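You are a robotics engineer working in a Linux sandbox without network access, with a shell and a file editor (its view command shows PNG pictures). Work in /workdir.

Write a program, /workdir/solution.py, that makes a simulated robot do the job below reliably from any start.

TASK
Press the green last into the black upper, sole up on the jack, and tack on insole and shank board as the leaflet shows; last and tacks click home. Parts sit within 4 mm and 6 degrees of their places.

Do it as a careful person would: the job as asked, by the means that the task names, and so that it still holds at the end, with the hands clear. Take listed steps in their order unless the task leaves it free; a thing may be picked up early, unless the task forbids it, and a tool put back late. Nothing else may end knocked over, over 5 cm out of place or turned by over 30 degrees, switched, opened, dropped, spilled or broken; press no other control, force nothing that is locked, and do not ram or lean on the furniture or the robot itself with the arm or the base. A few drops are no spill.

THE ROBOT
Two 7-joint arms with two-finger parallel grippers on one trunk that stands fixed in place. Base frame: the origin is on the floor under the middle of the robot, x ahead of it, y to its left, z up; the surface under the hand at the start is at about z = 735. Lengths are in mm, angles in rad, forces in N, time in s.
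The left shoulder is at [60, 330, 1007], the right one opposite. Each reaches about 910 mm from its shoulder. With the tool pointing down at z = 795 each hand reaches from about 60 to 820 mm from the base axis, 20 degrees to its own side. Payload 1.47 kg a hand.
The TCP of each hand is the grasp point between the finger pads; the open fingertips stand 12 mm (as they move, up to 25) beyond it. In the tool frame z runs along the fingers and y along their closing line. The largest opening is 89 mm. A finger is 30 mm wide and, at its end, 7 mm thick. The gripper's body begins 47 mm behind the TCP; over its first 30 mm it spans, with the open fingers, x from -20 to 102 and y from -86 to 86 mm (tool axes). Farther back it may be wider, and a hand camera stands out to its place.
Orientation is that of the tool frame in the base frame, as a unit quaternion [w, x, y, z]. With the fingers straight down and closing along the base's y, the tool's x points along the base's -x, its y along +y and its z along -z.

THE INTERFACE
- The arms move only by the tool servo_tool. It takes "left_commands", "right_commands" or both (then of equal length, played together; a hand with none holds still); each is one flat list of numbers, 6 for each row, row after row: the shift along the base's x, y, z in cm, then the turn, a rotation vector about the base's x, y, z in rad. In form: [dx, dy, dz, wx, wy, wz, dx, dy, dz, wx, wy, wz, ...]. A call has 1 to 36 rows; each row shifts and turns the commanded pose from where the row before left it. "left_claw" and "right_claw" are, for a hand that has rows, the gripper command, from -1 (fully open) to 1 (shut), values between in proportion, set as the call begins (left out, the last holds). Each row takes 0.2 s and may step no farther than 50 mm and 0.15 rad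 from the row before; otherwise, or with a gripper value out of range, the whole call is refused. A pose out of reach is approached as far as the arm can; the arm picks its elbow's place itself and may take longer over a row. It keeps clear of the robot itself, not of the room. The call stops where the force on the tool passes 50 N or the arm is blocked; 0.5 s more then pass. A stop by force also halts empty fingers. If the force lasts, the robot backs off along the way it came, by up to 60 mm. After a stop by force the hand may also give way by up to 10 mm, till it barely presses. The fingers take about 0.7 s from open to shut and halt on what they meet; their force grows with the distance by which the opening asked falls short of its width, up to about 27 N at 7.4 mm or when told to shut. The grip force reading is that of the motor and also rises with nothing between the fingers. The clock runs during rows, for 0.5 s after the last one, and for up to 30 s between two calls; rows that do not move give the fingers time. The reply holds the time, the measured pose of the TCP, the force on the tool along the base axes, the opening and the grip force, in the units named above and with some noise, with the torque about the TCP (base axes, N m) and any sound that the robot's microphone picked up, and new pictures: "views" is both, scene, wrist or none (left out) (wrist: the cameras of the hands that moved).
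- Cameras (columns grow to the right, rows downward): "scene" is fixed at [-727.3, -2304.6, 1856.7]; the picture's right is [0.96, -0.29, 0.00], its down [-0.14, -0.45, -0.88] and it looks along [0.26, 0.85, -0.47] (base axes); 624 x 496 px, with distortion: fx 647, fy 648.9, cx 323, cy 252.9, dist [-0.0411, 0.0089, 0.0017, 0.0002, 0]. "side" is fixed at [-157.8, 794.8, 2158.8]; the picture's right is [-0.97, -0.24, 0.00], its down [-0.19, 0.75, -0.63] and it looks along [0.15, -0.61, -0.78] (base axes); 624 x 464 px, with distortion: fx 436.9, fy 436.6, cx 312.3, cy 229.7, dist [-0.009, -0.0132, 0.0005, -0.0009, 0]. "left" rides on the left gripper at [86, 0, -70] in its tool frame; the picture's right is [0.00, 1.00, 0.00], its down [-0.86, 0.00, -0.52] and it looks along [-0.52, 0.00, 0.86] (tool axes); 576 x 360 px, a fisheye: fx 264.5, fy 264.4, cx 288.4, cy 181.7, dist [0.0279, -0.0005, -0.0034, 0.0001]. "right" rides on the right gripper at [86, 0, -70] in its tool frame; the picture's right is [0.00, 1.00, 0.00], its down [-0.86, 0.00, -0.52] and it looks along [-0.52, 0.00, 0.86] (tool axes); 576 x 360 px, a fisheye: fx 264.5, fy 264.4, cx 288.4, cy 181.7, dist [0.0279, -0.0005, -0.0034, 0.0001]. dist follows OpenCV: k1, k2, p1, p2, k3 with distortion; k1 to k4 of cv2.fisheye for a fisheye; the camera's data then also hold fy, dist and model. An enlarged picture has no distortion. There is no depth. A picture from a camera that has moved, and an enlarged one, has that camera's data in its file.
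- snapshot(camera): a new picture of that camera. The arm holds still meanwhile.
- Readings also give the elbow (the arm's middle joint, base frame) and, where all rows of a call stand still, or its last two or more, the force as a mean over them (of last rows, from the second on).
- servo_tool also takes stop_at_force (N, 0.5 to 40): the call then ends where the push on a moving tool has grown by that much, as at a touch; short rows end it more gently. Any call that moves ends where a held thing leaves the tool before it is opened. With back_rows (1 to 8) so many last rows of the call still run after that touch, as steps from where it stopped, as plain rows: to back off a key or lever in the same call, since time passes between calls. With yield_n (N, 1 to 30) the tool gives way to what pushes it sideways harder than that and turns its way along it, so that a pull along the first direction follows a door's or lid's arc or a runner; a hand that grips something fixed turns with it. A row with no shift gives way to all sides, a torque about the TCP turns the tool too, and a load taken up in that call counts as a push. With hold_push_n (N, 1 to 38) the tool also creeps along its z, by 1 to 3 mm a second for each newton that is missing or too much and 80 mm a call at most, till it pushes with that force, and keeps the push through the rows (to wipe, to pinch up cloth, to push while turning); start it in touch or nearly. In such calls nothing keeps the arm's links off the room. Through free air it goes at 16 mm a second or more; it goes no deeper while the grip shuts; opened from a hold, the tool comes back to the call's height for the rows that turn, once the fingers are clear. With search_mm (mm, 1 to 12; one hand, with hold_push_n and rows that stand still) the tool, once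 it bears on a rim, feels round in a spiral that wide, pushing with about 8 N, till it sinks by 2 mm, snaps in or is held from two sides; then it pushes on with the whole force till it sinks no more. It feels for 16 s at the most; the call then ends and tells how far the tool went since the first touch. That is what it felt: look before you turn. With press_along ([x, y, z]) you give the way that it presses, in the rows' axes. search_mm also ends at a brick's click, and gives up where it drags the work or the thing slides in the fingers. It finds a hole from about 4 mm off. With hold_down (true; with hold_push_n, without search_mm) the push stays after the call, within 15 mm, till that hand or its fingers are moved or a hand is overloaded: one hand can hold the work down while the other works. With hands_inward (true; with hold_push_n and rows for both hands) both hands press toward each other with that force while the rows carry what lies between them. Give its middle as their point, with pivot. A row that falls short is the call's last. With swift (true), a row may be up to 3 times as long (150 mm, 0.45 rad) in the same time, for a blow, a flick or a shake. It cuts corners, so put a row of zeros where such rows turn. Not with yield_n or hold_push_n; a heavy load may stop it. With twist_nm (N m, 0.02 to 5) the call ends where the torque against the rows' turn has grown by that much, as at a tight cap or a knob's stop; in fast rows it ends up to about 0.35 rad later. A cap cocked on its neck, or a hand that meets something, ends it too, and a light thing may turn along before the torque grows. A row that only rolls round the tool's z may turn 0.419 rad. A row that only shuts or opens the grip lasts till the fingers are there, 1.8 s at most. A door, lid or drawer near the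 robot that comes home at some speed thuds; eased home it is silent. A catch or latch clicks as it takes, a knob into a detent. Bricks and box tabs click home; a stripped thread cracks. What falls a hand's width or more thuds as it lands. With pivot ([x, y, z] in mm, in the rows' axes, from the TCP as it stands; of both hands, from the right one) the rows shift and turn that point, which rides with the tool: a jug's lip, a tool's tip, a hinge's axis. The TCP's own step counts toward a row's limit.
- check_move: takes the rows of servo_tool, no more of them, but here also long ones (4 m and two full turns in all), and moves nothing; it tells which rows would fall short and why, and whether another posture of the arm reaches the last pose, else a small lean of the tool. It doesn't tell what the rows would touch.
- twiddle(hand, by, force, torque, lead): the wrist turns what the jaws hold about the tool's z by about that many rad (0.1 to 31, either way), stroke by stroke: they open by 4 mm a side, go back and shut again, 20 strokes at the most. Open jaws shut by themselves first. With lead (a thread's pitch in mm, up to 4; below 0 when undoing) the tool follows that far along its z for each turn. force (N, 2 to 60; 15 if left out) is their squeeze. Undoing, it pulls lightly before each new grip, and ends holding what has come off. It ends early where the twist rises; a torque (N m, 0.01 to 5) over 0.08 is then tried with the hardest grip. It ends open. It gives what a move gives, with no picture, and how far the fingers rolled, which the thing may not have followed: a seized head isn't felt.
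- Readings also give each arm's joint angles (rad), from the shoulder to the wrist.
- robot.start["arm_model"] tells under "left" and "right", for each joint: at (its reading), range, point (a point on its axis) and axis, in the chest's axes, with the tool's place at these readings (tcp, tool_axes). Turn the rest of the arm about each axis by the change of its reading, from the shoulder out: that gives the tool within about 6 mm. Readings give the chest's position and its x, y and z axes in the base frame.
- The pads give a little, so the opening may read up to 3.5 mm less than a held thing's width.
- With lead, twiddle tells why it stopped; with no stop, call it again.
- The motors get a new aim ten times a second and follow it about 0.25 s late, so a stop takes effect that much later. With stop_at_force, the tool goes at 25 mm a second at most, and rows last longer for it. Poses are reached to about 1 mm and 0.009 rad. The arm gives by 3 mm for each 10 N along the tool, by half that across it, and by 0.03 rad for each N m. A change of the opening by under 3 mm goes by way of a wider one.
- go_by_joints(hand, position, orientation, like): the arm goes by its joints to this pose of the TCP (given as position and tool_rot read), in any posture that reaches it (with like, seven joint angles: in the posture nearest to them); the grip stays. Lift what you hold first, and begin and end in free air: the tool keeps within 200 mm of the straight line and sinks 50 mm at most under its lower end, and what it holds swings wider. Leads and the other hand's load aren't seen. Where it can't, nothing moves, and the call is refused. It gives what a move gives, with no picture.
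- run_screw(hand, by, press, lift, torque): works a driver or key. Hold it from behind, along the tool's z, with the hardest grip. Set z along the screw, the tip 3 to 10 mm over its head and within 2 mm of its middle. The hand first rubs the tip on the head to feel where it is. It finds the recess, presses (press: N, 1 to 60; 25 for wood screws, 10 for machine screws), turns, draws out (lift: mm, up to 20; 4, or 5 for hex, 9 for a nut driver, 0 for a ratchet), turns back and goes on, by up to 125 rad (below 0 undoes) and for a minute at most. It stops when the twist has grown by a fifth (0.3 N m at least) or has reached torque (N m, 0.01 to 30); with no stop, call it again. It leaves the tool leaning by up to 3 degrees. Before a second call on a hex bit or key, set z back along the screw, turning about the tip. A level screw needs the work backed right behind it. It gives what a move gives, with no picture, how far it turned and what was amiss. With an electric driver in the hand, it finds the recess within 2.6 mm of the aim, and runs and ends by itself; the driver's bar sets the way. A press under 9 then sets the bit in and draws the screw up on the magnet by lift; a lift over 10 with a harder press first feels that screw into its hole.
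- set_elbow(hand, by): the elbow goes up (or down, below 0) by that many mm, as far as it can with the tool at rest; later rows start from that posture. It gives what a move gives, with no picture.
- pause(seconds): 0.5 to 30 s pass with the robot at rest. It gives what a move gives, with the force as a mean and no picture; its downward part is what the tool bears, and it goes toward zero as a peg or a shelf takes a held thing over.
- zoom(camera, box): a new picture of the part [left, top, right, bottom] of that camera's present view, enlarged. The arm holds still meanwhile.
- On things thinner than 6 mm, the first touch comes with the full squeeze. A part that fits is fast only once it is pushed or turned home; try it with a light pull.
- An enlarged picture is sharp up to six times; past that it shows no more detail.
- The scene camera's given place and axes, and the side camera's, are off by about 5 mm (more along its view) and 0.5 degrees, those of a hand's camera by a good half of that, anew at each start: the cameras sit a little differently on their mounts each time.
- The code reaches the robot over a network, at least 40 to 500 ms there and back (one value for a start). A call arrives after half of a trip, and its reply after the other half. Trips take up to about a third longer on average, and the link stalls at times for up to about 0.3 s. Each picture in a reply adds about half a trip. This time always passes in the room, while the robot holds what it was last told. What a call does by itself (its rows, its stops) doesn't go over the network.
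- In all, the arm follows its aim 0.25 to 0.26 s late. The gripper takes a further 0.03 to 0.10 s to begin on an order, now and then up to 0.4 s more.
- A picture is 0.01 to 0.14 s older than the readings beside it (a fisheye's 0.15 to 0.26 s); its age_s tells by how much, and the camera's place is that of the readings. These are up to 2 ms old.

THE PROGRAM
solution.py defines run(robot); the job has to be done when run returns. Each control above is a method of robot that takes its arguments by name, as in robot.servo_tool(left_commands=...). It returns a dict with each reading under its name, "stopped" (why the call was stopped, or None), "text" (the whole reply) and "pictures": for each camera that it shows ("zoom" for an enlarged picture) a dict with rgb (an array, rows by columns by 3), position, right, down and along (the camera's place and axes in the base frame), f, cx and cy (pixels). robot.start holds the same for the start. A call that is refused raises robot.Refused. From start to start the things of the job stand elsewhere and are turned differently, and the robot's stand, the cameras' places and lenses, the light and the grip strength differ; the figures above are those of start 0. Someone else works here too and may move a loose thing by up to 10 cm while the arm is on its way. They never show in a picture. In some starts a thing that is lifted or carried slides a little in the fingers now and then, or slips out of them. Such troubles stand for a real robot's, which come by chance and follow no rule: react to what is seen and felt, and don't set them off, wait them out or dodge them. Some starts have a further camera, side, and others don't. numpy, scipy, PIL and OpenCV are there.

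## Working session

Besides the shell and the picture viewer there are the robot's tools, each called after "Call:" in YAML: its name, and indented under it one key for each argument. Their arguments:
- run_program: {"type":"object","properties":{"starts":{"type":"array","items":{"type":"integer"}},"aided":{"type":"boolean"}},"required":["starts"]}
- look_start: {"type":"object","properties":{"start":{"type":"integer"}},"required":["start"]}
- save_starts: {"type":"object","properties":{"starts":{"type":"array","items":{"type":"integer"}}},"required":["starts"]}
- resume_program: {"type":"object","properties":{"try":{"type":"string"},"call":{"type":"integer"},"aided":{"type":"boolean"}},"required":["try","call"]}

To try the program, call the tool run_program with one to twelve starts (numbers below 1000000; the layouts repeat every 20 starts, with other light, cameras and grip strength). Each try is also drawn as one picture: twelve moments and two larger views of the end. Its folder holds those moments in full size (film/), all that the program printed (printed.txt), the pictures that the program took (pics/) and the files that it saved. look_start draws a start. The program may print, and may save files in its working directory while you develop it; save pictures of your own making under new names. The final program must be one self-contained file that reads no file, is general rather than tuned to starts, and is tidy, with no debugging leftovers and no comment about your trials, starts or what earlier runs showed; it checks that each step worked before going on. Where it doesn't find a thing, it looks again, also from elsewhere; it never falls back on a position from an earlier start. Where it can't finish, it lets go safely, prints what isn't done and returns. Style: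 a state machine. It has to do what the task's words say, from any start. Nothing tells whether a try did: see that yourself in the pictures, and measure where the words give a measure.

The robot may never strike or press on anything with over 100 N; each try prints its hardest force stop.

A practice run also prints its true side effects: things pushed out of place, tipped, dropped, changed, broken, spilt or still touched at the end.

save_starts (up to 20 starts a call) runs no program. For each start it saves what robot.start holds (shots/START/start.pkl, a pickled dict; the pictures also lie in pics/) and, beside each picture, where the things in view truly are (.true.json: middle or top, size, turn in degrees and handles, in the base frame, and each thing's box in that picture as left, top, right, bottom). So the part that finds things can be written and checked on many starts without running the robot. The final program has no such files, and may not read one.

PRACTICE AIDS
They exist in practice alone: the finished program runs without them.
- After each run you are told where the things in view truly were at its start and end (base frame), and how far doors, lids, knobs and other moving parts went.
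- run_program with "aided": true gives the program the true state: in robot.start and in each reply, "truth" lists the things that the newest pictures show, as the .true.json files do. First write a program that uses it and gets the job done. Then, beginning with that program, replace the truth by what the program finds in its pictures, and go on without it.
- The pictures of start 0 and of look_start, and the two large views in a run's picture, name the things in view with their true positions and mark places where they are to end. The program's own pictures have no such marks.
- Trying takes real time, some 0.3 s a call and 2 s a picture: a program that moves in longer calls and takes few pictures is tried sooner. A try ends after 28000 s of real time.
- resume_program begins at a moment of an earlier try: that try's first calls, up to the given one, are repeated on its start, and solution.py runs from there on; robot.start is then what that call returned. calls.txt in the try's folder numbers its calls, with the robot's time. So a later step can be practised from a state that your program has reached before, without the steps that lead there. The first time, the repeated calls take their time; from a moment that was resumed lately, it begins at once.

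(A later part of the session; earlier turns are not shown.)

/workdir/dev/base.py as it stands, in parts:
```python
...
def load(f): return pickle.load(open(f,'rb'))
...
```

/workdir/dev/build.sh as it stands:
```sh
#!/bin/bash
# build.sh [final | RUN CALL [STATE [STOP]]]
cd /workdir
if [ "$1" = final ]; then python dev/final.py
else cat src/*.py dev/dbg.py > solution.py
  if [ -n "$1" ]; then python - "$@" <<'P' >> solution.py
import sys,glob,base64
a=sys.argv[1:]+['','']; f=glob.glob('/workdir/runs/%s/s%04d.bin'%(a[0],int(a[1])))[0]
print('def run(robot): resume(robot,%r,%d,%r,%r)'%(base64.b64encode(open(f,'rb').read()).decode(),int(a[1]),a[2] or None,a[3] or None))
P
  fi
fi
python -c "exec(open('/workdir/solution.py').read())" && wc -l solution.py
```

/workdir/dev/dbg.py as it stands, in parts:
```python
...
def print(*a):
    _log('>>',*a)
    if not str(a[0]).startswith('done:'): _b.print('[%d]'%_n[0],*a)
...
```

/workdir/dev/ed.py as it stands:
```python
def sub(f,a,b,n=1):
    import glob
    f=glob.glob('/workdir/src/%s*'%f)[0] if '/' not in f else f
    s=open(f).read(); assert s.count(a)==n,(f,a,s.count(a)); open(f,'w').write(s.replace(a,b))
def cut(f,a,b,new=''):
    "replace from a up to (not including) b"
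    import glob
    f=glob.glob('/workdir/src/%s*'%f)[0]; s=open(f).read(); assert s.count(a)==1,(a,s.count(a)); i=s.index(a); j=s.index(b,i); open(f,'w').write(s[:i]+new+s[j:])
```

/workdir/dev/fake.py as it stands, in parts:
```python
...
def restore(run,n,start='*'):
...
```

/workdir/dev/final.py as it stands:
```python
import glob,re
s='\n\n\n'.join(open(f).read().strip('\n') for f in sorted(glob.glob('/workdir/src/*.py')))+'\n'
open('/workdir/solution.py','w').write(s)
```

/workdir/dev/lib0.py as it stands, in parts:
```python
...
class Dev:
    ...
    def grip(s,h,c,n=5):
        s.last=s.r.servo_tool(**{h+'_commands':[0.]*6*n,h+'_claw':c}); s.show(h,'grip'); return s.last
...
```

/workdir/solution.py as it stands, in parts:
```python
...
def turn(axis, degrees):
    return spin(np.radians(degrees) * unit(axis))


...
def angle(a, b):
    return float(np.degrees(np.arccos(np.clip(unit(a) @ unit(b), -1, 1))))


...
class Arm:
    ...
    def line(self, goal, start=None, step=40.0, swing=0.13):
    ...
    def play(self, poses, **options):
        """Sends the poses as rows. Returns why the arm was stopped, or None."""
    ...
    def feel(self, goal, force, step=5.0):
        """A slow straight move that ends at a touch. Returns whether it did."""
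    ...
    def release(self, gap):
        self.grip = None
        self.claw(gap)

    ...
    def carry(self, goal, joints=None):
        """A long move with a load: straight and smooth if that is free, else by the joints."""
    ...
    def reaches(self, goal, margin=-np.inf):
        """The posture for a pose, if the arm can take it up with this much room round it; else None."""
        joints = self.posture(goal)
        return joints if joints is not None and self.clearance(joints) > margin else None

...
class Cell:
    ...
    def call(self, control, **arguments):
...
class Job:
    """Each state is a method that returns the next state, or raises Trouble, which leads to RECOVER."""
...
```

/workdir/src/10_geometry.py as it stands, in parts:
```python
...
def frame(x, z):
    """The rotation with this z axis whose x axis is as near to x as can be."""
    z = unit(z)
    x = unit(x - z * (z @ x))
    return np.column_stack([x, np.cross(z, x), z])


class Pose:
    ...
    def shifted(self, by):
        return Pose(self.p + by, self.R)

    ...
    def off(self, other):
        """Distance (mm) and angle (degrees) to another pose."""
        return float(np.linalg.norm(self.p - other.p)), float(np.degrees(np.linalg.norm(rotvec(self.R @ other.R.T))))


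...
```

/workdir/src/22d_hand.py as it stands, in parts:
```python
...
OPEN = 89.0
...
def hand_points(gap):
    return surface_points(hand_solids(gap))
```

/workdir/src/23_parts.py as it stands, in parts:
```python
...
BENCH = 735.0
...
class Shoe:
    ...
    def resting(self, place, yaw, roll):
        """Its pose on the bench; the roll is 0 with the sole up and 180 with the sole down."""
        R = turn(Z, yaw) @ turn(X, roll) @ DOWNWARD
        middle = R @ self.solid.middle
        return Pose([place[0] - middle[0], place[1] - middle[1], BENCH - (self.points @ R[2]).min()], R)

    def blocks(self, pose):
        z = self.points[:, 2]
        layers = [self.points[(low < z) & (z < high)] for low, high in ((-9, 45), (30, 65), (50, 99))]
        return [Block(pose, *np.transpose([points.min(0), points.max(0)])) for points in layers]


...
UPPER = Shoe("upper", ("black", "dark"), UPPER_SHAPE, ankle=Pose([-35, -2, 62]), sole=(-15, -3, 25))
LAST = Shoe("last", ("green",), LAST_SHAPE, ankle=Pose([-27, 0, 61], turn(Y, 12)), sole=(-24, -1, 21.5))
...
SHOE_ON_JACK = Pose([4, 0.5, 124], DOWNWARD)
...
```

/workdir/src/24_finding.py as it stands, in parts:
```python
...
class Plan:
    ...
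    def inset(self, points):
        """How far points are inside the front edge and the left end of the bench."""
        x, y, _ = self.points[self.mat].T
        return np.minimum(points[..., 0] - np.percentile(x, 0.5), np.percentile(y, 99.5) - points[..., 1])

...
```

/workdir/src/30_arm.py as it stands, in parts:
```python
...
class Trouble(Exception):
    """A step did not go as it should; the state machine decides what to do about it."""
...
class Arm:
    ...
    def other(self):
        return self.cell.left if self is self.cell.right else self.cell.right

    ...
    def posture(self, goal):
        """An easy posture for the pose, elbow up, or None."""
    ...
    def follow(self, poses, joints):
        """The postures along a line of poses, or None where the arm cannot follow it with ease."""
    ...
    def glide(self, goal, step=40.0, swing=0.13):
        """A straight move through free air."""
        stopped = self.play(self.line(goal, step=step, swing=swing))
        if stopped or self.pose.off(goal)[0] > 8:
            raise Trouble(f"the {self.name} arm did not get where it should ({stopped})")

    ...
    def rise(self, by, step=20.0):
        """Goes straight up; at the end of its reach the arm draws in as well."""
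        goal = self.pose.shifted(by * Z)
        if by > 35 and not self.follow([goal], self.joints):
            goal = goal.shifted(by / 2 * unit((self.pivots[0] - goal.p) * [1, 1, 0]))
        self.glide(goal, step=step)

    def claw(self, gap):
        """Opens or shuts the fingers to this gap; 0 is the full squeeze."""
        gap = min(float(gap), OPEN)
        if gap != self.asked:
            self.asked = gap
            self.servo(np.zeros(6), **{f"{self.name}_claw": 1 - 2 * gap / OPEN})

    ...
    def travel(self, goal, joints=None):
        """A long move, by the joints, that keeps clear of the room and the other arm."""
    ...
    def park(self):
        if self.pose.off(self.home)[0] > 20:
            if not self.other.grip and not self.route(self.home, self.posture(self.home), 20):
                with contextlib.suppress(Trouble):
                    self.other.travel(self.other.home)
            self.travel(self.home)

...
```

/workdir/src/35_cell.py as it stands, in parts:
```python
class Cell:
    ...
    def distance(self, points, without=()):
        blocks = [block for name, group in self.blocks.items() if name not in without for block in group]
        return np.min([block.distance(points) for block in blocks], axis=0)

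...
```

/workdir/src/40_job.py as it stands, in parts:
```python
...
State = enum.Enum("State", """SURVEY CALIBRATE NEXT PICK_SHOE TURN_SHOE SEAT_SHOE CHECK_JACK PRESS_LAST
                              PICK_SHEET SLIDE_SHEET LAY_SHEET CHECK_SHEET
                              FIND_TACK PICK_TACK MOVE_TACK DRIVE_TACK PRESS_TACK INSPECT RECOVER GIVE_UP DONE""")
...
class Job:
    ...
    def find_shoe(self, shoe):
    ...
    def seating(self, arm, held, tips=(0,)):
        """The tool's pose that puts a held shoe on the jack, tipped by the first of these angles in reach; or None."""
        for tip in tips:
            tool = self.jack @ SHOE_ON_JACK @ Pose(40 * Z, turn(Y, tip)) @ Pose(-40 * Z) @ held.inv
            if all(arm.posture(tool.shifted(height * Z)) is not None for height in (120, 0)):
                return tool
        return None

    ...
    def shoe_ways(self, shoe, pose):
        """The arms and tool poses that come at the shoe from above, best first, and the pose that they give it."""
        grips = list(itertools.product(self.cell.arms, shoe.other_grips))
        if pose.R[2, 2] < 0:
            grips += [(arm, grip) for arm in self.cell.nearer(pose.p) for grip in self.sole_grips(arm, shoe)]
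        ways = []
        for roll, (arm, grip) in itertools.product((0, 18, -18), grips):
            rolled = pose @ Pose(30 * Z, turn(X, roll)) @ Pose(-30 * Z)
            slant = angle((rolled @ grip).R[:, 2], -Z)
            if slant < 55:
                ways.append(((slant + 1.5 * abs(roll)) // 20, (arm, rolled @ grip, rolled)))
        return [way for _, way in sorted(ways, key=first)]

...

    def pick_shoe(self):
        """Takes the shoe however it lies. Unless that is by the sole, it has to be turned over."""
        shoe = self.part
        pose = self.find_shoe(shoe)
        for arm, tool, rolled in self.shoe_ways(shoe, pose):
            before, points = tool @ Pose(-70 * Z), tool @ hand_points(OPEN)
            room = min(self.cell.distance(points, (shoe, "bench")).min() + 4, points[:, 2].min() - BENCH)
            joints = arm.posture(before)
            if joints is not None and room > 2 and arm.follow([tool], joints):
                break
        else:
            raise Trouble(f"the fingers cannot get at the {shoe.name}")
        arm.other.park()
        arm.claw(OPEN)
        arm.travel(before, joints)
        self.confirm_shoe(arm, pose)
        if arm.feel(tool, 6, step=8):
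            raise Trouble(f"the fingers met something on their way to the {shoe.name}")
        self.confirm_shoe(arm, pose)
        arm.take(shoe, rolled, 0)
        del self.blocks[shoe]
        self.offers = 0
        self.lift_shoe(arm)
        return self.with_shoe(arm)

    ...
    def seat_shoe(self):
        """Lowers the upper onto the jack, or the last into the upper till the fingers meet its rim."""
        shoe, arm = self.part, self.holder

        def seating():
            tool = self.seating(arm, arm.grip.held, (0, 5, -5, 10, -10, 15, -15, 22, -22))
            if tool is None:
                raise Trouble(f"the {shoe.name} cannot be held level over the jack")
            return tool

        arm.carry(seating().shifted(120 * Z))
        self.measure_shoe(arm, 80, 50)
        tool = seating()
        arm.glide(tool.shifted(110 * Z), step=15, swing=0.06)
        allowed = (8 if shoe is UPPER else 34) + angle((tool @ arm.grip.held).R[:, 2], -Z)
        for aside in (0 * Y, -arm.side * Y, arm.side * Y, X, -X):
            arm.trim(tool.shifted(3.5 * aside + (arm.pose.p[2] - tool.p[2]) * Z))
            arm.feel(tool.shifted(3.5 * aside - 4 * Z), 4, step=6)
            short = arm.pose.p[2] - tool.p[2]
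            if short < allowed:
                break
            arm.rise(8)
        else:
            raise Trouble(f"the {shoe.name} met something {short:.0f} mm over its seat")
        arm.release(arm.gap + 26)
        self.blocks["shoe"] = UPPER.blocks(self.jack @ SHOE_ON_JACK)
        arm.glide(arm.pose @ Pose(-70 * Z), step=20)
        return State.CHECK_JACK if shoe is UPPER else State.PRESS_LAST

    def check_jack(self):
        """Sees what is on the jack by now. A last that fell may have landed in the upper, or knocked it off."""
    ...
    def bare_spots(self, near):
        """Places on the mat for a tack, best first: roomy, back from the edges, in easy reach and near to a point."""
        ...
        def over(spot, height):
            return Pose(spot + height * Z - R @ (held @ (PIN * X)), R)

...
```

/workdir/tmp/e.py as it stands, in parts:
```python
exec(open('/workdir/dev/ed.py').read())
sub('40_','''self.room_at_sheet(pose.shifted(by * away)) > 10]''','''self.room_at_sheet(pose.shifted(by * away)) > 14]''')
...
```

View /workdir/tmp/m.png

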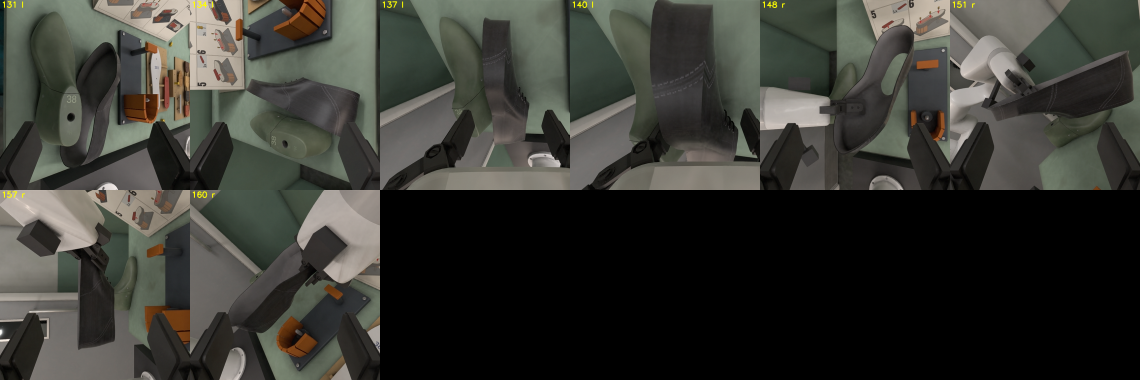

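```bash
cd /workdir && python - <<'P'
exec(open('dev/ed.py').read())
sub('40','''        tool = seating()
        arm.glide(tool.shifted(110 * Z), step=15, swing=0.06)
''','''        tool = seating()
        sideways = abs(tool.R[1, 2]) > 0.25  # as with an upper that is pinched by one wall
        if sideways:
            arm.other.park()
        arm.glide(tool.shifted(110 * Z), step=15, swing=0.06)
''')
sub('40','''        arm.glide(arm.pose @ Pose(-70 * Z), step=20)
        return State.CHECK_JACK''','''        arm.glide(arm.pose @ Pose(-70 * Z), step=20)
        if sideways:
            arm.rise(80)
        return State.CHECK_JACK''')
sub('23','''    def blocks(self, pose):
        z = self.points''','''    def span(self, held):
        """The opening with which the fingers just pass round it, when it has this pose in the tool frame."""
        x, y, z = (held @ self.points).T
        return 2 * np.abs(y[(np.abs(x) < 22) & (z < 30)]).max(initial=15)

    def blocks(self, pose):
        z = self.points''')
sub('40','itertools.product((0, 18, -18), grips)','itertools.product((0, 18, -18, 28, -28), grips)')
cut('40','    def pick_shoe(self)','        arm.travel(before, joints)','''    def shoe_way(self, shoe, pose):
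        """The first of the ways for which there is room, with the widest opening that has room."""
        for (arm, tool, rolled), spare in itertools.product(self.shoe_ways(shoe, pose), (OPEN, 20, 9)):
            opening = int(min(shoe.span(tool.inv @ pose) + spare, OPEN))
            points = tool @ hand_points(opening)
            room = min(self.cell.distance(points, (shoe, "bench")).min() + 4, points[:, 2].min() - BENCH)
            joints = arm.posture(tool @ Pose(-70 * Z)) if room > 2 else None
            if joints is not None and arm.follow([tool], joints):
                return arm, tool, rolled, opening
        raise Trouble(f"the fingers cannot get at the {shoe.name}")

    def pick_shoe(self):
        """Takes the shoe however it lies. Unless that is by the sole, it has to be turned over."""
        shoe = self.part
        pose = self.find_shoe(shoe)
        arm, tool, rolled, opening = self.shoe_way(shoe, pose)
        arm.other.park()
        arm.claw(opening)
''')
sub('40','        arm.travel(before, joints)\n','        arm.travel(tool @ Pose(-70 * Z))\n')
P
cat > dev/t49.py <<'P'
exec(open('/workdir/dev/fake.py').read())
job=restore(46,381,40)
print('front edge',job.plan.points[job.plan.mat][:,0].min(), job.plan.inset(np.array([[479,212,735.],[499,73,735]])))
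for run,n,st in((46,381,40),(46,177,48)):
  job=restore(run,n,st); job.blocks['shoe']=UPPER.blocks(job.jack@SHOE_ON_JACK); job.blocks.pop(UPPER,0)
  for roll in(180,95,-95):
    for yaw in(0,15):
        out=[]
        for dy in(95,105,115,130,150,250):
            pose=LAST.resting(job.jack.p+[0,dy+yaw*1.5,0],yaw,roll)
            try: a,t,r,o=job.shoe_way(LAST,pose); out.append('%s r%.0f o%d'%(a.name[0],r.off(pose)[1],o))
            except Trouble: out.append('--')
        print(st,roll,yaw,out)
job=restore(46,89,40); print(list(itertools.islice(job.bare_spots(np.array([499,73,741.])),6)),job.jack.p)
im=np.dstack([job.plan.mat*200]*3).astype(np.uint8); cv2.imwrite('/workdir/tmp/m.png',cv2.resize(im[::-1,::-1],None,fx=2,fy=2))
P
python dev/t49.py; grep -n "def inset" -A8 src/24*
```

```text
front edge 440.0 [39. 59.]
40 180 0 ['l r28 o89', 'l r18 o89', 'l r18 o89', 'l r0 o89', 'l r0 o89', 'l r0 o89']
40 180 15 ['l r18 o89', 'l r0 o71', 'l r0 o89', 'l r0 o89', 'l r0 o89', 'l r0 o89']
40 95 0 ['--', '--', 'l r28 o89', 'l r18 o89', 'l r0 o89', 'l r0 o89']
40 95 15 ['l r28 o89', 'l r0 o70', 'l r0 o89', 'l r0 o89', 'l r0 o89', 'l r0 o89']
40 -95 0 ['l r18 o89', 'l r0 o70', 'l r0 o89', 'l r0 o89', 'l r0 o89', 'l r0 o89']
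40 -95 15 ['l r0 o89', 'l r0 o89', 'l r0 o89', 'l r0 o89', 'l r0 o89', 'l r0 o89']
48 180 0 ['l r28 o89', 'l r18 o89', 'l r18 o89', 'l r0 o89', 'l r0 o89', 'l r0 o89']
48 180 15 ['l r18 o89', 'l r0 o71', 'l r0 o89', 'l r0 o89', 'l r0 o89', 'l r0 o89']
48 95 0 ['--', '--', 'l r28 o89', 'l r18 o89', 'l r0 o89', 'l r0 o89']
48 95 15 ['l r28 o89', 'l r0 o70', 'l r0 o89', 'l r0 o89', 'l r0 o89', 'l r0 o89']
48 -95 0 ['l r18 o89', 'l r0 o70', 'l r0 o89', 'l r0 o89', 'l r0 o89', 'l r0 o89']
48 -95 15 ['l r0 o89', 'l r0 o89', 'l r0 o89', 'l r0 o89', 'l r0 o89', 'l r0 o89']
[array([492.  , 208.  , 741.05]), array([492.  , 236.  , 741.05]), array([492.  , 264.  , 741.05]), array([476.  , 188.  , 741.05]), array([480.  , 288.  , 741.05]), array([ 540.  , -176.  ,  741.05])] [655.23 105.7  735.  ]
123:    def inset(self, points):
124-        """How far points are inside the front edge and the left end of the bench."""
125-        x, y, _ = self.points[self.mat].T
126-        return np.minimum(points[..., 0] - np.percentile(x, 0.5), np.percentile(y, 99.5) - points[..., 1])
127-
128-    def screen(self, azimuth):
129-        """From 0 to 1, how much stands close by the middle toward this azimuth."""
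130-        q = (self.points - self.middle) @ turn(Z, azimuth)
131-        return 1 - self.mat[(q[..., 0] > 11) & (q[..., 0] < 24) & (np.abs(q[..., 1]) < 10)].mean()
```

View /workdir/tmp/m.png

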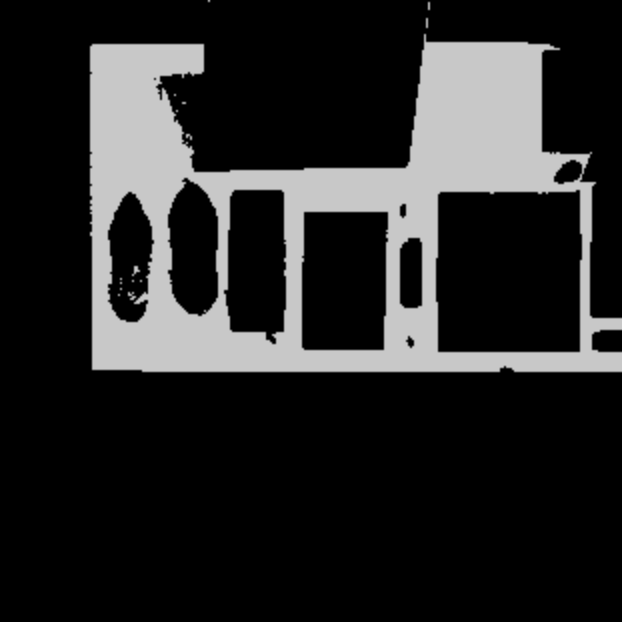

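```bash
cd /workdir && python - <<'P'
import glob,json
modes={8:'A',28:'B',48:'C',0:'A',20:'B',2:'B',7:'A',9:'C',18:'B',10:'A'}
keys=[]
for s,m in modes.items():
    J=[json.load(open(f))['position'] for f in sorted(glob.glob('runs/*_start%d/pics/000_scene.json'%s))[-2:]]
    print(s,J); keys.append((J[-1],m,s in(8,48)))
open('dev/topple2.py','w').write('''
_KEYS=%r
_ls=Job.lift_shoe; _toppled=set()
def _topple(self,arm):
    _ls(self,arm)
    if self.part in _toppled: return
    _toppled.add(self.part)
    _,mode,up=min(_KEYS,key=lambda k:np.linalg.norm(np.array(k[0])-self.cell.robot.start['pictures']['scene']['position']))
    if self.part is UPPER:
        if not up: return
        for roll,z,y in itertools.product((55,45),(82,95,110),(190,215,230)):
            goal=Pose([arm.pose.p[0],self.jack.p[1]+y,BENCH+z],turn(X,roll)@arm.pose.R)
            if arm.posture(goal) is not None and self.cell.distance(goal@hand_points(89),['bench']).min()>12: break
        else: return
        arm.glide(goal.shifted(70*Z),step=20,swing=.08); arm.feel(goal,4,step=8)
        arm.release(OPEN); self.cell.call('pause',seconds=1); arm.play(arm.line((arm.pose@Pose(-30*Z)).shifted(70*Z),step=20))
    elif mode=='C':
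        pose=LAST.resting(self.jack.p+[0,97,0],0,180); goal=(Pose(pose.p+14*Z,turn(X,-20)@pose.R))@arm.grip.held.inv
        arm.glide(goal.shifted([0,50,100]),step=20,swing=.08); arm.feel(goal,4,step=8); arm.release(arm.gap+18); arm.glide(arm.pose@Pose(-90*Z),step=15)
    else:
        for roll,z in itertools.product((88,78),(100,120,150)):
            R=turn(X,-roll)@turn(Z,180*(mode=='B'))@arm.pose.R
            goal=Pose([min(arm.pose.p[0],560),self.jack.p[1]+190,BENCH+z],R)
            if arm.reaches(goal,-3) is not None and arm.reaches(goal.shifted(110*Z),10) is not None: break
        else: return print('no topple')
        arm.rise(50); arm.carry(goal.shifted(110*Z)); arm.feel(goal,4,step=15)
        arm.release(OPEN); self.cell.call('pause',seconds=1); arm.play(arm.line(arm.pose@Pose(-50*Z),step=20)); arm.rise(100)
    raise Trouble('practice topple '+mode)
Job.lift_shoe=_topple
_ho=Job.handovers
def _hol(self,giver,shoe):
    for o,g in _ho(self,giver,shoe):
        print('offer',shoe.name,np.round(o@shoe.solid.middle-self.jack.p),'roll %%.0f'%%angle(o.R[:,2],-Z)); yield o,g
Job.handovers=_hol
_sw=Job.shoe_way
def _swl(self,shoe,pose):
    r=_sw(self,shoe,pose); print('way',shoe.name,'dy %%.0f tilt %%.0f roll %%.0f open %%d'%%(pose.p[1]-self.jack.p[1],angle(pose.R[:,2],Z),r[2].off(pose)[1],r[3])); return r
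Job.shoe_way=_swl
Job.pick_sheet=lambda self: State.DONE
PATIENCE=5
'''%keys)
P
dev/build.sh && cat dev/topple2.py >> solution.py && python -c "exec(open('/workdir/solution.py').read())"
```

```text
8 [[-180.8, -1769.9, 1281.5]]
28 [[-454.0, -1994.5, 1683.9]]
48 [[-501.7, -2435.2, 1638.6]]
0 [[-727.3, -2304.6, 1856.7]]
20 [[-359.7, -1747.6, 1504.2]]
2 [[399.2, -1592.1, 1494.4]]
7 [[-969.4, -2321.5, 1606.7]]
9 [[-485.1, -1813.8, 1218.1]]
18 [[506.3, 766.3, 1776.5]]
10 []
2382 solution.pyTraceback (most recent call last):
  File "<stdin>", line 6, in <module>
IndexError: list index out of range
cat: dev/topple2.py: No such file or directory
```

Call:
run_program:
  starts: [8,28,48,0,20,2,7,9,18,10]
  aided: true

```text
start 8: the program ran to its end; ended at 718 s after 418 calls; force stops 0; side effects: none; picture: runs/047_start8/film.png
truly, at the start (base frame, mm): moulded upper middle [355.0, 344.0, 773.0], turned 1.0 degrees; punched insole middle [417.0, 56.0, 750.0], turned 1.0 degrees; shank board middle [364.0, -35.0, 750.0], turned 1.0 degrees; tack-holed last middle [389.0, 461.0, 777.0], turned -2.0 degrees; insole tack middle [245.0, -25.0, 741.0], turned 165.0 degrees; insole tack middle [407.0, -104.0, 757.0], turned 92.0 degrees; insole tack middle [594.0, -104.0, 741.0], turned -119.0 degrees; tack block middle [407.0, -104.0, 746.0], turned -88.0 degrees; insole rest middle [417.0, 22.0, 742.0], turned -89.0 degrees; cork filler middle [435.0, -188.0, 751.0], turned 0.0 degrees; steel shank strip middle [310.0, -188.0, 750.0], turned 0.0 degrees; lasting leaflet middle [676.0, 151.0, 868.0], turned -87.0 degrees; ribbed heel tip middle [348.0, -275.0, 753.0], turned -90.0 degrees; tan lift middle [424.0, -275.0, 752.0], turned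 0.0 degrees; chestnut lift middle [270.0, -275.0, 752.0], turned 0.0 degrees; dark lift middle [502.0, -275.0, 752.0], turned 0.0 degrees
truly, at the end (base frame, mm): moulded upper middle [410.0, 207.0, 820.0], turned 1.0 degrees; punched insole middle [411.0, 206.0, 861.0], turned 1.0 degrees; shank board middle [361.0, 206.0, 864.0], turned 1.0 degrees; tack-holed last middle [410.0, 206.0, 817.0], turned 1.0 degrees; insole tack middle [486.0, 208.0, 863.0], turned -179.0 degrees; insole tack middle [316.0, 205.0, 866.0], turned 73.0 degrees; insole tack middle [411.0, 207.0, 866.0], turned -179.0 degrees; left-foot leather outsole middle [385.0, -380.0, 751.0], turned 0.0 degrees; ribbed heel tip middle [348.0, -275.0, 753.0], turned -90.0 degrees; tan lift middle [424.0, -275.0, 752.0], turned 0.0 degrees; soling parts board middle [385.0, -290.0, 742.0], turned -90.0 degrees; chestnut lift middle [270.0, -275.0, 752.0], turned 0.0 degrees; dark lift middle [502.0, -275.0, 752.0], turned 0.0 degrees; steel shank strip middle [310.0, -188.0, 750.0], turned 0.0 degrees; cork filler middle [435.0, -188.0, 751.0], turned 0.0 degrees; star nut middle [575.0, -395.0, 744.0], turned 90.0 degrees
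[415] 4 of 4 clicks heard, 3 tacks seen in their places

start 28: the program ran to its end; ended at 687 s after 445 calls; force stops 0; side effects: none; picture: runs/047_start28/film.png
truly, at the start (base frame, mm): moulded upper middle [355.0, 344.0, 773.0], turned 1.0 degrees; punched insole middle [417.0, 56.0, 750.0], turned 1.0 degrees; shank board middle [364.0, -35.0, 750.0], turned 1.0 degrees; tack-holed last middle [389.0, 461.0, 777.0], turned -2.0 degrees; insole tack middle [245.0, -25.0, 741.0], turned 165.0 degrees; insole tack middle [407.0, -104.0, 757.0], turned 92.0 degrees; insole tack middle [594.0, -104.0, 741.0], turned -119.0 degrees; lasting leaflet middle [676.0, 151.0, 868.0], turned -87.0 degrees; tack block middle [407.0, -104.0, 746.0], turned -88.0 degrees; insole rest middle [417.0, 22.0, 742.0], turned -89.0 degrees; cork filler middle [435.0, -188.0, 751.0], turned 0.0 degrees; steel shank strip middle [310.0, -188.0, 750.0], turned 0.0 degrees; ribbed heel tip middle [348.0, -275.0, 753.0], turned -90.0 degrees; tan lift middle [424.0, -275.0, 752.0], turned 0.0 degrees; chestnut lift middle [270.0, -275.0, 752.0], turned 0.0 degrees; dark lift middle [502.0, -275.0, 752.0], turned 0.0 degrees
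truly, at the end (base frame, mm): moulded upper middle [408.0, 205.0, 820.0], turned 0.0 degrees; punched insole middle [409.0, 205.0, 861.0], turned 0.0 degrees; shank board middle [359.0, 205.0, 864.0], turned 0.0 degrees; tack-holed last middle [408.0, 205.0, 817.0], turned 0.0 degrees; insole tack middle [484.0, 205.0, 863.0], turned 179.0 degrees; insole tack middle [315.0, 205.0, 866.0], turned 72.0 degrees; insole tack middle [410.0, 205.0, 866.0], turned 179.0 degrees; left-foot leather outsole middle [385.0, -380.0, 751.0], turned 0.0 degrees; ribbed heel tip middle [348.0, -275.0, 753.0], turned -90.0 degrees; tan lift middle [424.0, -275.0, 752.0], turned 0.0 degrees; soling parts board middle [385.0, -290.0, 742.0], turned -90.0 degrees; chestnut lift middle [270.0, -275.0, 752.0], turned 0.0 degrees; dark lift middle [502.0, -275.0, 752.0], turned 0.0 degrees; steel shank strip middle [310.0, -188.0, 750.0], turned 0.0 degrees; cork filler middle [435.0, -188.0, 751.0], turned 0.0 degrees; star nut middle [575.0, -395.0, 744.0], turned 90.0 degrees
[442] 4 of 4 clicks heard, 3 tacks seen in their places

start 48: the program ran to its end; ended at 691 s after 391 calls; force stops 0; side effects: none; picture: runs/047_start48/film.png
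truly, at the start (base frame, mm): moulded upper middle [355.0, 344.0, 773.0], turned 1.0 degrees; punched insole middle [417.0, 56.0, 750.0], turned 1.0 degrees; shank board middle [364.0, -35.0, 750.0], turned 1.0 degrees; tack-holed last middle [389.0, 461.0, 777.0], turned -2.0 degrees; insole tack middle [245.0, -25.0, 741.0], turned 164.0 degrees; insole tack middle [407.0, -104.0, 757.0], turned 92.0 degrees; insole tack middle [594.0, -104.0, 741.0], turned -120.0 degrees; tack block middle [407.0, -104.0, 746.0], turned -88.0 degrees; cork filler middle [435.0, -188.0, 751.0], turned 0.0 degrees; steel shank strip middle [310.0, -188.0, 750.0], turned 0.0 degrees; ribbed heel tip middle [348.0, -275.0, 753.0], turned -90.0 degrees; tan lift middle [424.0, -275.0, 752.0], turned 0.0 degrees; insole rest middle [417.0, 21.0, 742.0], turned -89.0 degrees; chestnut lift middle [270.0, -275.0, 752.0], turned 0.0 degrees; soling parts board middle [385.0, -290.0, 742.0], turned -90.0 degrees; dark lift middle [502.0, -275.0, 752.0], turned 0.0 degrees
truly, at the end (base frame, mm): moulded upper middle [410.0, 205.0, 821.0], turned 0.0 degrees; punched insole middle [411.0, 205.0, 861.0], turned 0.0 degrees; shank board middle [391.0, -35.0, 750.0], turned 0.0 degrees; tack-holed last middle [410.0, 205.0, 817.0], turned 0.0 degrees; insole tack middle [245.0, -25.0, 741.0], turned 164.0 degrees; insole tack middle [407.0, -104.0, 757.0], turned 92.0 degrees; insole tack middle [594.0, -104.0, 741.0], turned -120.0 degrees; left-foot leather outsole middle [385.0, -380.0, 751.0], turned 0.0 degrees; ribbed heel tip middle [348.0, -275.0, 753.0], turned -90.0 degrees; tan lift middle [424.0, -275.0, 752.0], turned 0.0 degrees; soling parts board middle [385.0,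 -290.0, 742.0], turned -90.0 degrees; chestnut lift middle [270.0, -275.0, 752.0], turned 0.0 degrees; dark lift middle [502.0, -275.0, 752.0], turned 0.0 degrees; steel shank strip middle [310.0, -188.0, 750.0], turned 0.0 degrees; cork filler middle [435.0, -188.0, 751.0], turned 0.0 degrees; star nut middle [575.0, -395.0, 744.0], turned 90.0 degrees
[268] LAY_SHEET: the shank board cannot be made out in the hand
[279] LAY_SHEET: the shank board cannot be made out in the hand
[290] LAY_SHEET: the shank board cannot be made out in the hand
[301] LAY_SHEET: the shank board cannot be made out in the hand
[312] LAY_SHEET: the shank board cannot be made out in the hand
[323] LAY_SHEET: the shank board cannot be made out in the hand
[334] LAY_SHEET: the shank board cannot be made out in the hand
[345] LAY_SHEET: the shank board cannot be made out in the hand
[356] LAY_SHEET: the shank board cannot be made out in the hand
[367] LAY_SHEET: the shank board cannot be made out in the hand
[378] LAY_SHEET: the shank board cannot be made out in the hand
[378] not done: shank board, waist tack, heel tack, toe tack

start 0: the program ran to its end; ended at 778 s after 439 calls; force stops 0; side effects: none; picture: runs/047_start0/film.png
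truly, at the start (base frame, mm): moulded upper middle [683.0, 230.0, 773.0], turned 2.0 degrees; punched insole middle [619.0, -32.0, 750.0], turned -1.0 degrees; shank board middle [563.0, -120.0, 750.0], turned -1.0 degrees; tack-holed last middle [660.0, 357.0, 777.0], turned 0.0 degrees; insole tack middle [499.0, 73.0, 741.0], turned 143.0 degrees; insole tack middle [505.0, -193.0, 741.0], turned -67.0 degrees; insole tack middle [748.0, -184.0, 741.0], turned 106.0 degrees; steel shank strip middle [560.0, -288.0, 750.0], turned 0.0 degrees; chestnut lift middle [520.0, -375.0, 752.0], turned 0.0 degrees; tack block middle [630.0, -200.0, 746.0], turned -90.0 degrees; insole rest middle [618.0, -66.0, 742.0], turned -91.0 degrees; ribbed heel tip middle [598.0, -375.0, 753.0], turned -90.0 degrees; cork filler middle [685.0, -288.0, 751.0], turned 0.0 degrees; soling parts board middle [635.0, -390.0, 742.0], turned -90.0 degrees; tan lift middle [674.0, -375.0, 752.0], turned 0.0 degrees; left-foot leather outsole middle [635.0, -479.0, 751.0], turned 0.0 degrees
truly, at the end (base frame, mm): moulded upper middle [660.0, 105.0, 821.0], turned 0.0 degrees; punched insole middle [661.0, 104.0, 861.0], turned -1.0 degrees; shank board middle [611.0, 105.0, 864.0], turned 0.0 degrees; tack-holed last middle [660.0, 105.0, 817.0], turned 0.0 degrees; insole tack middle [661.0, 105.0, 866.0], turned -10.0 degrees; insole tack middle [736.0, 104.0, 863.0], turned -1.0 degrees; insole tack middle [566.0, 105.0, 866.0], turned -180.0 degrees; chestnut lift middle [520.0, -375.0, 752.0], turned 0.0 degrees; steel shank strip middle [560.0, -288.0, 750.0], turned 0.0 degrees; ribbed heel tip middle [598.0, -375.0, 753.0], turned -90.0 degrees; soling parts board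 middle [635.0, -390.0, 742.0], turned -90.0 degrees; left-foot leather outsole middle [635.0, -479.0, 751.0], turned 0.0 degrees; tan lift middle [674.0, -375.0, 752.0], turned 0.0 degrees
[439] 4 of 4 clicks heard, 3 tacks seen in their places

start 20: the program ran to its end; ended at 1505 s after 915 calls; force stops 0; side effects: wl tack1 on the floor; picture: runs/047_start20/film.png
truly, at the start (base frame, mm): moulded upper middle [683.0, 230.0, 773.0], turned 2.0 degrees; punched insole middle [619.0, -32.0, 750.0], turned -1.0 degrees; shank board middle [563.0, -120.0, 750.0], turned -1.0 degrees; tack-holed last middle [660.0, 357.0, 777.0], turned 0.0 degrees; insole tack middle [499.0, 73.0, 741.0], turned 143.0 degrees; insole tack middle [505.0, -193.0, 741.0], turned -67.0 degrees; insole tack middle [748.0, -184.0, 741.0], turned 106.0 degrees; steel shank strip middle [560.0, -288.0, 750.0], turned 0.0 degrees; chestnut lift middle [520.0, -375.0, 752.0], turned 0.0 degrees; tack block middle [630.0, -200.0, 746.0], turned -90.0 degrees; insole rest middle [618.0, -66.0, 742.0], turned -91.0 degrees; ribbed heel tip middle [598.0, -375.0, 753.0], turned -90.0 degrees; cork filler middle [685.0, -288.0, 751.0], turned 0.0 degrees; soling parts board middle [635.0, -390.0, 742.0], turned -90.0 degrees; tan lift middle [674.0, -375.0, 752.0], turned 0.0 degrees
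truly, at the end (base frame, mm): moulded upper middle [660.0, 106.0, 820.0], turned 0.0 degrees; punched insole middle [661.0, 105.0, 861.0], turned 0.0 degrees; shank board middle [611.0, 105.0, 864.0], turned 0.0 degrees; tack-holed last middle [660.0, 106.0, 817.0], turned 0.0 degrees; insole tack middle [157.0, 727.0, 6.0], turned 52.0 degrees; insole tack middle [566.0, 105.0, 866.0], turned 15.0 degrees; insole tack middle [661.0, 106.0, 866.0], turned -98.0 degrees; chestnut lift middle [520.0, -375.0, 752.0], turned 0.0 degrees; steel shank strip middle [560.0, -288.0, 750.0], turned 0.0 degrees; ribbed heel tip middle [598.0, -375.0, 753.0], turned -90.0 degrees; soling parts board middle [635.0, -390.0, 742.0], turned -90.0 degrees; left-foot leather outsole middle [635.0, -479.0, 751.0], turned 0.0 degrees; tan lift middle [674.0, -375.0, 752.0], turned 0.0 degrees
[172] PICK_SHOE: the left arm did not get where it should (stopped in row 5 (left hand): the held thing left the tool; the commanded pose is now the measured one)
[378] MOVE_TACK: the left arm was stopped on its way (stopped in row 7 (left hand): the held thing left the tool; the commanded pose is now the measured one)
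[420] DRIVE_TACK: the right arm was stopped on its way (stopped in row 17 (right hand): the held thing left the tool; the commanded pose is now the measured one)
[495] PICK_TACK: the left arm did not get where it should (stopped in row 7 (left hand): the held thing left the tool; the commanded pose is now the measured one)
[610] FIND_TACK: no loose tack is in sight
[638] FIND_TACK: no loose tack is in sight
[684] FIND_TACK: no loose tack is in sight
[711] FIND_TACK: no loose tack is in sight
[739] FIND_TACK: no loose tack is in sight
[763] FIND_TACK: no loose tack is in sight
[790] FIND_TACK: no loose tack is in sight
[814] FIND_TACK: no loose tack is in sight
[860] FIND_TACK: no loose tack is in sight
[890] FIND_TACK: no loose tack is in sight
[914] FIND_TACK: no loose tack is in sight
[914] not done: toe tack

start 2: the program ran to its end; ended at 1051 s after 640 calls; force stops 0; side effects: none; picture: runs/047_start2/film.png
truly, at the start (base frame, mm): moulded upper middle [373.0, 288.0, 773.0], turned 1.0 degrees; punched insole middle [400.0, 20.0, 750.0], turned 0.0 degrees; shank board middle [345.0, -70.0, 750.0], turned 0.0 degrees; tack-holed last middle [454.0, 409.0, 777.0], turned 2.0 degrees; insole tack middle [282.0, -153.0, 741.0], turned 97.0 degrees; insole tack middle [369.0, -120.0, 741.0], turned 126.0 degrees; insole tack middle [530.0, -155.0, 741.0], turned 175.0 degrees; tack block middle [380.0, -150.0, 746.0], turned -90.0 degrees; cork filler middle [435.0, -238.0, 751.0], turned 0.0 degrees; steel shank strip middle [310.0, -238.0, 750.0], turned 0.0 degrees; insole rest middle [400.0, -15.0, 742.0], turned -90.0 degrees; tan lift middle [424.0, -325.0, 752.0], turned 0.0 degrees; dark lift middle [502.0, -325.0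, 752.0], turned 0.0 degrees; ribbed heel tip middle [348.0, -325.0, 753.0], turned -90.0 degrees; soling parts board middle [385.0, -340.0, 742.0], turned -90.0 degrees; chestnut lift middle [270.0, -325.0, 752.0], turned 0.0 degrees
truly, at the end (base frame, mm): moulded upper middle [410.0, 156.0, 820.0], turned 1.0 degrees; punched insole middle [410.0, 156.0, 861.0], turned 1.0 degrees; shank board middle [361.0, 155.0, 864.0], turned 1.0 degrees; tack-holed last middle [410.0, 156.0, 817.0], turned 1.0 degrees; insole tack middle [486.0, 157.0, 863.0], turned -171.0 degrees; insole tack middle [316.0, 154.0, 866.0], turned 173.0 degrees; insole tack middle [411.0, 156.0, 866.0], turned -179.0 degrees; ribbed heel tip middle [348.0, -325.0, 753.0], turned -90.0 degrees; left-foot leather outsole middle [385.0, -430.0, 751.0], turned 0.0 degrees; tan lift middle [424.0, -325.0, 752.0], turned 0.0 degrees; chestnut lift middle [270.0, -325.0, 752.0], turned 0.0 degrees; soling parts board middle [385.0, -340.0, 742.0], turned -90.0 degrees; steel shank strip middle [310.0, -238.0, 750.0], turned 0.0 degrees; dark lift middle [502.0, -325.0, 752.0], turned 0.0 degrees; cork filler middle [435.0, -238.0, 751.0], turned 0.0 degrees; tack block middle [382.0, -158.0, 746.0], turned -84.0 degrees
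[88] PICK_SHOE: the left arm did not get where it should (stopped in row 7 (left hand): the held thing left the tool; the commanded pose is now the measured one)
[151] SEAT_SHOE: the right arm was stopped on its way (stopped in row 11 (right hand): the held thing left the tool; the commanded pose is now the measured one)
[334] PICK_SHEET: the shank board is not where it was seen
[546] DRIVE_TACK: the right arm was stopped on its way (stopped in row 22 (right hand): the held thing left the tool; the commanded pose is now the measured one)
[640] 4 of 4 clicks heard, 3 tacks seen in their places

start 7: the program ran to its end; ended at 760 s after 474 calls; force stops 0; side effects: none; picture: runs/047_start7/film.png
truly, at the start (base frame, mm): moulded upper middle [477.0, 331.0, 773.0], turned 2.0 degrees; punched insole middle [488.0, 71.0, 750.0], turned 0.0 degrees; shank board middle [433.0, -18.0, 750.0], turned 0.0 degrees; tack-holed last middle [423.0, 459.0, 777.0], turned 3.0 degrees; insole tack middle [335.0, -92.0, 741.0], turned -134.0 degrees; insole tack middle [425.0, -130.0, 741.0], turned -76.0 degrees; insole tack middle [607.0, -112.0, 741.0], turned -146.0 degrees; cork filler middle [485.0, -188.0, 751.0], turned 0.0 degrees; tack block middle [430.0, -100.0, 746.0], turned -90.0 degrees; steel shank strip middle [360.0, -188.0, 750.0], turned 0.0 degrees; ribbed heel tip middle [398.0, -275.0, 753.0], turned -90.0 degrees; tan lift middle [474.0, -275.0, 752.0], turned 0.0 degrees; insole rest middle [488.0, 37.0, 742.0], turned -90.0 degrees; soling parts board middle [435.0, -290.0, 742.0], turned -90.0 degrees; dark lift middle [552.0, -275.0, 752.0], turned 0.0 degrees; chestnut lift middle [320.0, -275.0, 752.0], turned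 0.0 degrees
truly, at the end (base frame, mm): moulded upper middle [460.0, 206.0, 821.0], turned 1.0 degrees; punched insole middle [461.0, 206.0, 861.0], turned 1.0 degrees; shank board middle [411.0, 206.0, 864.0], turned 1.0 degrees; tack-holed last middle [460.0, 206.0, 817.0], turned 1.0 degrees; insole tack middle [536.0, 207.0, 863.0], turned -159.0 degrees; insole tack middle [366.0, 205.0, 866.0], turned -135.0 degrees; insole tack middle [461.0, 206.0, 866.0], turned -179.0 degrees; left-foot leather outsole middle [435.0, -380.0, 751.0], turned 0.0 degrees; ribbed heel tip middle [398.0, -275.0, 753.0], turned -90.0 degrees; chestnut lift middle [320.0, -275.0, 752.0], turned 0.0 degrees; soling parts board middle [435.0, -290.0, 742.0], turned -90.0 degrees; tan lift middle [474.0, -275.0, 752.0], turned 0.0 degrees; steel shank strip middle [360.0, -188.0, 750.0], turned 0.0 degrees; dark lift middle [552.0, -275.0, 752.0], turned 0.0 degrees; cork filler middle [485.0, -188.0, 751.0], turned 0.0 degrees; sole clamp bar middle [298.0, -595.0, 745.0], turned -90.0 degrees
[405] PICK_TACK: the tack has been moved
[474] 4 of 4 clicks heard, 3 tacks seen in their places

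start 9: the program ran to its end; ended at 962 s after 615 calls; force stops 0; side effects: none; picture: runs/047_start9/film.png
truly, at the start (base frame, mm): moulded upper middle [419.0, 286.0, 773.0], turned 5.0 degrees; punched insole middle [444.0, 27.0, 750.0], turned 1.0 degrees; shank board middle [390.0, -63.0, 750.0], turned 1.0 degrees; tack-holed last middle [439.0, 411.0, 777.0], turned -2.0 degrees; insole tack middle [341.0, -136.0, 741.0], turned 151.0 degrees; insole tack middle [412.0, -158.0, 757.0], turned 86.0 degrees; insole tack middle [612.0, -143.0, 741.0], turned -141.0 degrees; tack block middle [412.0, -158.0, 746.0], turned -94.0 degrees; cork filler middle [485.0, -238.0, 751.0], turned 0.0 degrees; steel shank strip middle [360.0, -238.0, 750.0], turned 0.0 degrees; insole rest middle [445.0, -7.0, 742.0], turned -89.0 degrees; tan lift middle [474.0, -325.0, 752.0], turned 0.0 degrees; ribbed heel tip middle [398.0, -325.0, 753.0], turned -90.0 degrees; dark lift middle [552.0, -325.0, 752.0], turned 0.0 degrees; soling parts board middle [435.0, -340.0, 742.0], turned -90.0 degrees; chestnut lift middle [320.0, -325.0, 752.0], turned 0.0 degrees
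truly, at the end (base frame, mm): moulded upper middle [458.0, 156.0, 820.0], turned 1.0 degrees; punched insole middle [459.0, 156.0, 861.0], turned 1.0 degrees; shank board middle [410.0, 156.0, 864.0], turned 1.0 degrees; tack-holed last middle [458.0, 156.0, 817.0], turned 1.0 degrees; insole tack middle [535.0, 157.0, 863.0], turned 175.0 degrees; insole tack middle [365.0, 154.0, 866.0], turned 67.0 degrees; insole tack middle [460.0, 156.0, 866.0], turned 35.0 degrees; ribbed heel tip middle [398.0, -325.0, 753.0], turned -90.0 degrees; chestnut lift middle [320.0, -325.0, 752.0], turned 0.0 degrees; left-foot leather outsole middle [435.0, -430.0, 751.0], turned 0.0 degrees; soling parts board middle [435.0, -340.0, 742.0], turned -90.0 degrees; tan lift middle [474.0, -325.0, 752.0], turned 0.0 degrees; steel shank strip middle [360.0, -238.0, 750.0], turned 0.0 degrees; cork filler middle [485.0, -238.0, 751.0], turned 0.0 degrees; dark lift middle [552.0, -325.0, 752.0], turned 0.0 degrees; tack block middle [412.0, -158.0, 746.0], turned -94.0 degrees
[88] PICK_SHOE: the left arm did not get where it should (stopped in row 2 (left hand): the held thing left the tool; the commanded pose is now the measured one)
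[129] PICK_SHOE: the upper has been moved
[175] PICK_SHOE: the left arm did not get where it should (stopped in row 4 (left hand): the held thing left the tool; the commanded pose is now the measured one)
[429] DRIVE_TACK: the right arm was stopped on its way (stopped in row 1 (right hand): the held thing left the tool; the commanded pose is now the measured one)
[614] 4 of 4 clicks heard, 3 tacks seen in their places

start 18: the program ran to its end; ended at 652 s after 436 calls; force stops 0; side effects: none; picture: runs/047_start18/film.png
truly, at the start (base frame, mm): moulded upper middle [554.0, 188.0, 773.0], turned -1.0 degrees; punched insole middle [558.0, -63.0, 750.0], turned 0.0 degrees; shank board middle [503.0, -153.0, 750.0], turned 0.0 degrees; tack-holed last middle [573.0, 313.0, 777.0], turned 1.0 degrees; insole tack middle [415.0, -255.0, 741.0], turned 150.0 degrees; insole tack middle [591.0, -283.0, 741.0], turned 136.0 degrees; insole tack middle [648.0, -216.0, 741.0], turned 128.0 degrees; steel shank strip middle [460.0, -338.0, 750.0], turned 0.0 degrees; tack block middle [531.0, -253.0, 746.0], turned -90.0 degrees; chestnut lift middle [420.0, -425.0, 752.0], turned 0.0 degrees; ribbed heel tip middle [498.0, -425.0, 753.0], turned -90.0 degrees; cork filler middle [585.0, -338.0, 751.0], turned 0.0 degrees; tan lift middle [574.0, -425.0, 752.0], turned 0.0 degrees; soling parts board middle [535.0, -440.0, 742.0], turned -90.0 degrees; insole rest middle [558.0, -98.0, 742.0], turned -90.0 degrees; dark lift middle [652.0, -425.0, 752.0], turned 0.0 degrees
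truly, at the end (base frame, mm): moulded upper middle [559.0, 56.0, 820.0], turned 1.0 degrees; punched insole middle [560.0, 56.0, 861.0], turned 1.0 degrees; shank board middle [510.0, 56.0, 864.0], turned 1.0 degrees; tack-holed last middle [559.0, 56.0, 817.0], turned 1.0 degrees; insole tack middle [560.0, 56.0, 866.0], turned -179.0 degrees; insole tack middle [635.0, 58.0, 863.0], turned -147.0 degrees; insole tack middle [465.0, 54.0, 866.0], turned -171.0 degrees; chestnut lift middle [420.0, -425.0, 752.0], turned 0.0 degrees; steel shank strip middle [460.0, -338.0, 750.0], turned 0.0 degrees; ribbed heel tip middle [498.0, -425.0, 753.0], turned -90.0 degrees; soling parts board middle [535.0, -440.0, 742.0], turned -90.0 degrees; tan lift middle [574.0, -425.0, 752.0], turned 0.0 degrees; tack block middle [531.0, -251.0, 746.0], turned -87.0 degrees; cork filler middle [585.0, -338.0, 751.0], turned 0.0 degrees; left-foot leather outsole middle [535.0, -530.0, 751.0], turned 0.0 degrees; dark lift middle [652.0, -425.0, 752.0], turned 0.0 degrees
[433] 4 of 4 clicks heard, 3 tacks seen in their places

start 10: the program ran to its end; ended at 840 s after 530 calls; force stops 0; side effects: none; picture: runs/047_start10/film.png
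truly, at the start (base frame, mm): moulded upper middle [408.0, 244.0, 773.0], turned -2.0 degrees; punched insole middle [450.0, -30.0, 750.0], turned 0.0 degrees; shank board middle [395.0, -120.0, 750.0], turned 0.0 degrees; tack-holed last middle [455.0, 375.0, 777.0], turned -2.0 degrees; insole tack middle [296.0, 135.0, 741.0], turned -169.0 degrees; insole tack middle [317.0, -192.0, 741.0], turned -42.0 degrees; insole tack middle [634.0, -109.0, 741.0], turned 73.0 degrees; tack block middle [430.0, -200.0, 746.0], turned -90.0 degrees; insole rest middle [450.0, -65.0, 742.0], turned -90.0 degrees; steel shank strip middle [360.0, -288.0, 750.0], turned 0.0 degrees; cork filler middle [485.0, -288.0, 751.0], turned 0.0 degrees; ribbed heel tip middle [398.0, -375.0, 753.0], turned -90.0 degrees; lasting leaflet middle [762.0, 174.0, 868.0], turned -95.0 degrees; chestnut lift middle [320.0, -375.0, 752.0], turned 0.0 degrees; tan lift middle [474.0, -375.0, 752.0], turned 0.0 degrees; soling parts board middle [435.0, -390.0, 742.0], turned -90.0 degrees
truly, at the end (base frame, mm): moulded upper middle [458.0, 106.0, 820.0], turned 0.0 degrees; punched insole middle [459.0, 105.0, 861.0], turned 0.0 degrees; shank board middle [409.0, 105.0, 864.0], turned 0.0 degrees; tack-holed last middle [458.0, 105.0, 817.0], turned 0.0 degrees; insole tack middle [460.0, 106.0, 866.0], turned 5.0 degrees; insole tack middle [535.0, 106.0, 863.0], turned -180.0 degrees; insole tack middle [365.0, 106.0, 866.0], turned -171.0 degrees; ribbed heel tip middle [398.0, -375.0, 753.0], turned -90.0 degrees; chestnut lift middle [320.0, -375.0, 752.0], turned 0.0 degrees; steel shank strip middle [360.0, -288.0, 750.0], turned 0.0 degrees; tan lift middle [474.0, -375.0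, 752.0], turned 0.0 degrees; soling parts board middle [435.0, -390.0, 742.0], turned -90.0 degrees; left-foot leather outsole middle [435.0, -480.0, 751.0], turned 0.0 degrees; cork filler middle [485.0, -288.0, 751.0], turned 0.0 degrees; dark lift middle [552.0, -375.0, 752.0], turned 0.0 degrees; tack block middle [430.0, -200.0, 746.0], turned -90.0 degrees
[430] DRIVE_TACK: the pin does not find its hole
[530] 4 of 4 clicks heard, 3 tacks seen in their places
```

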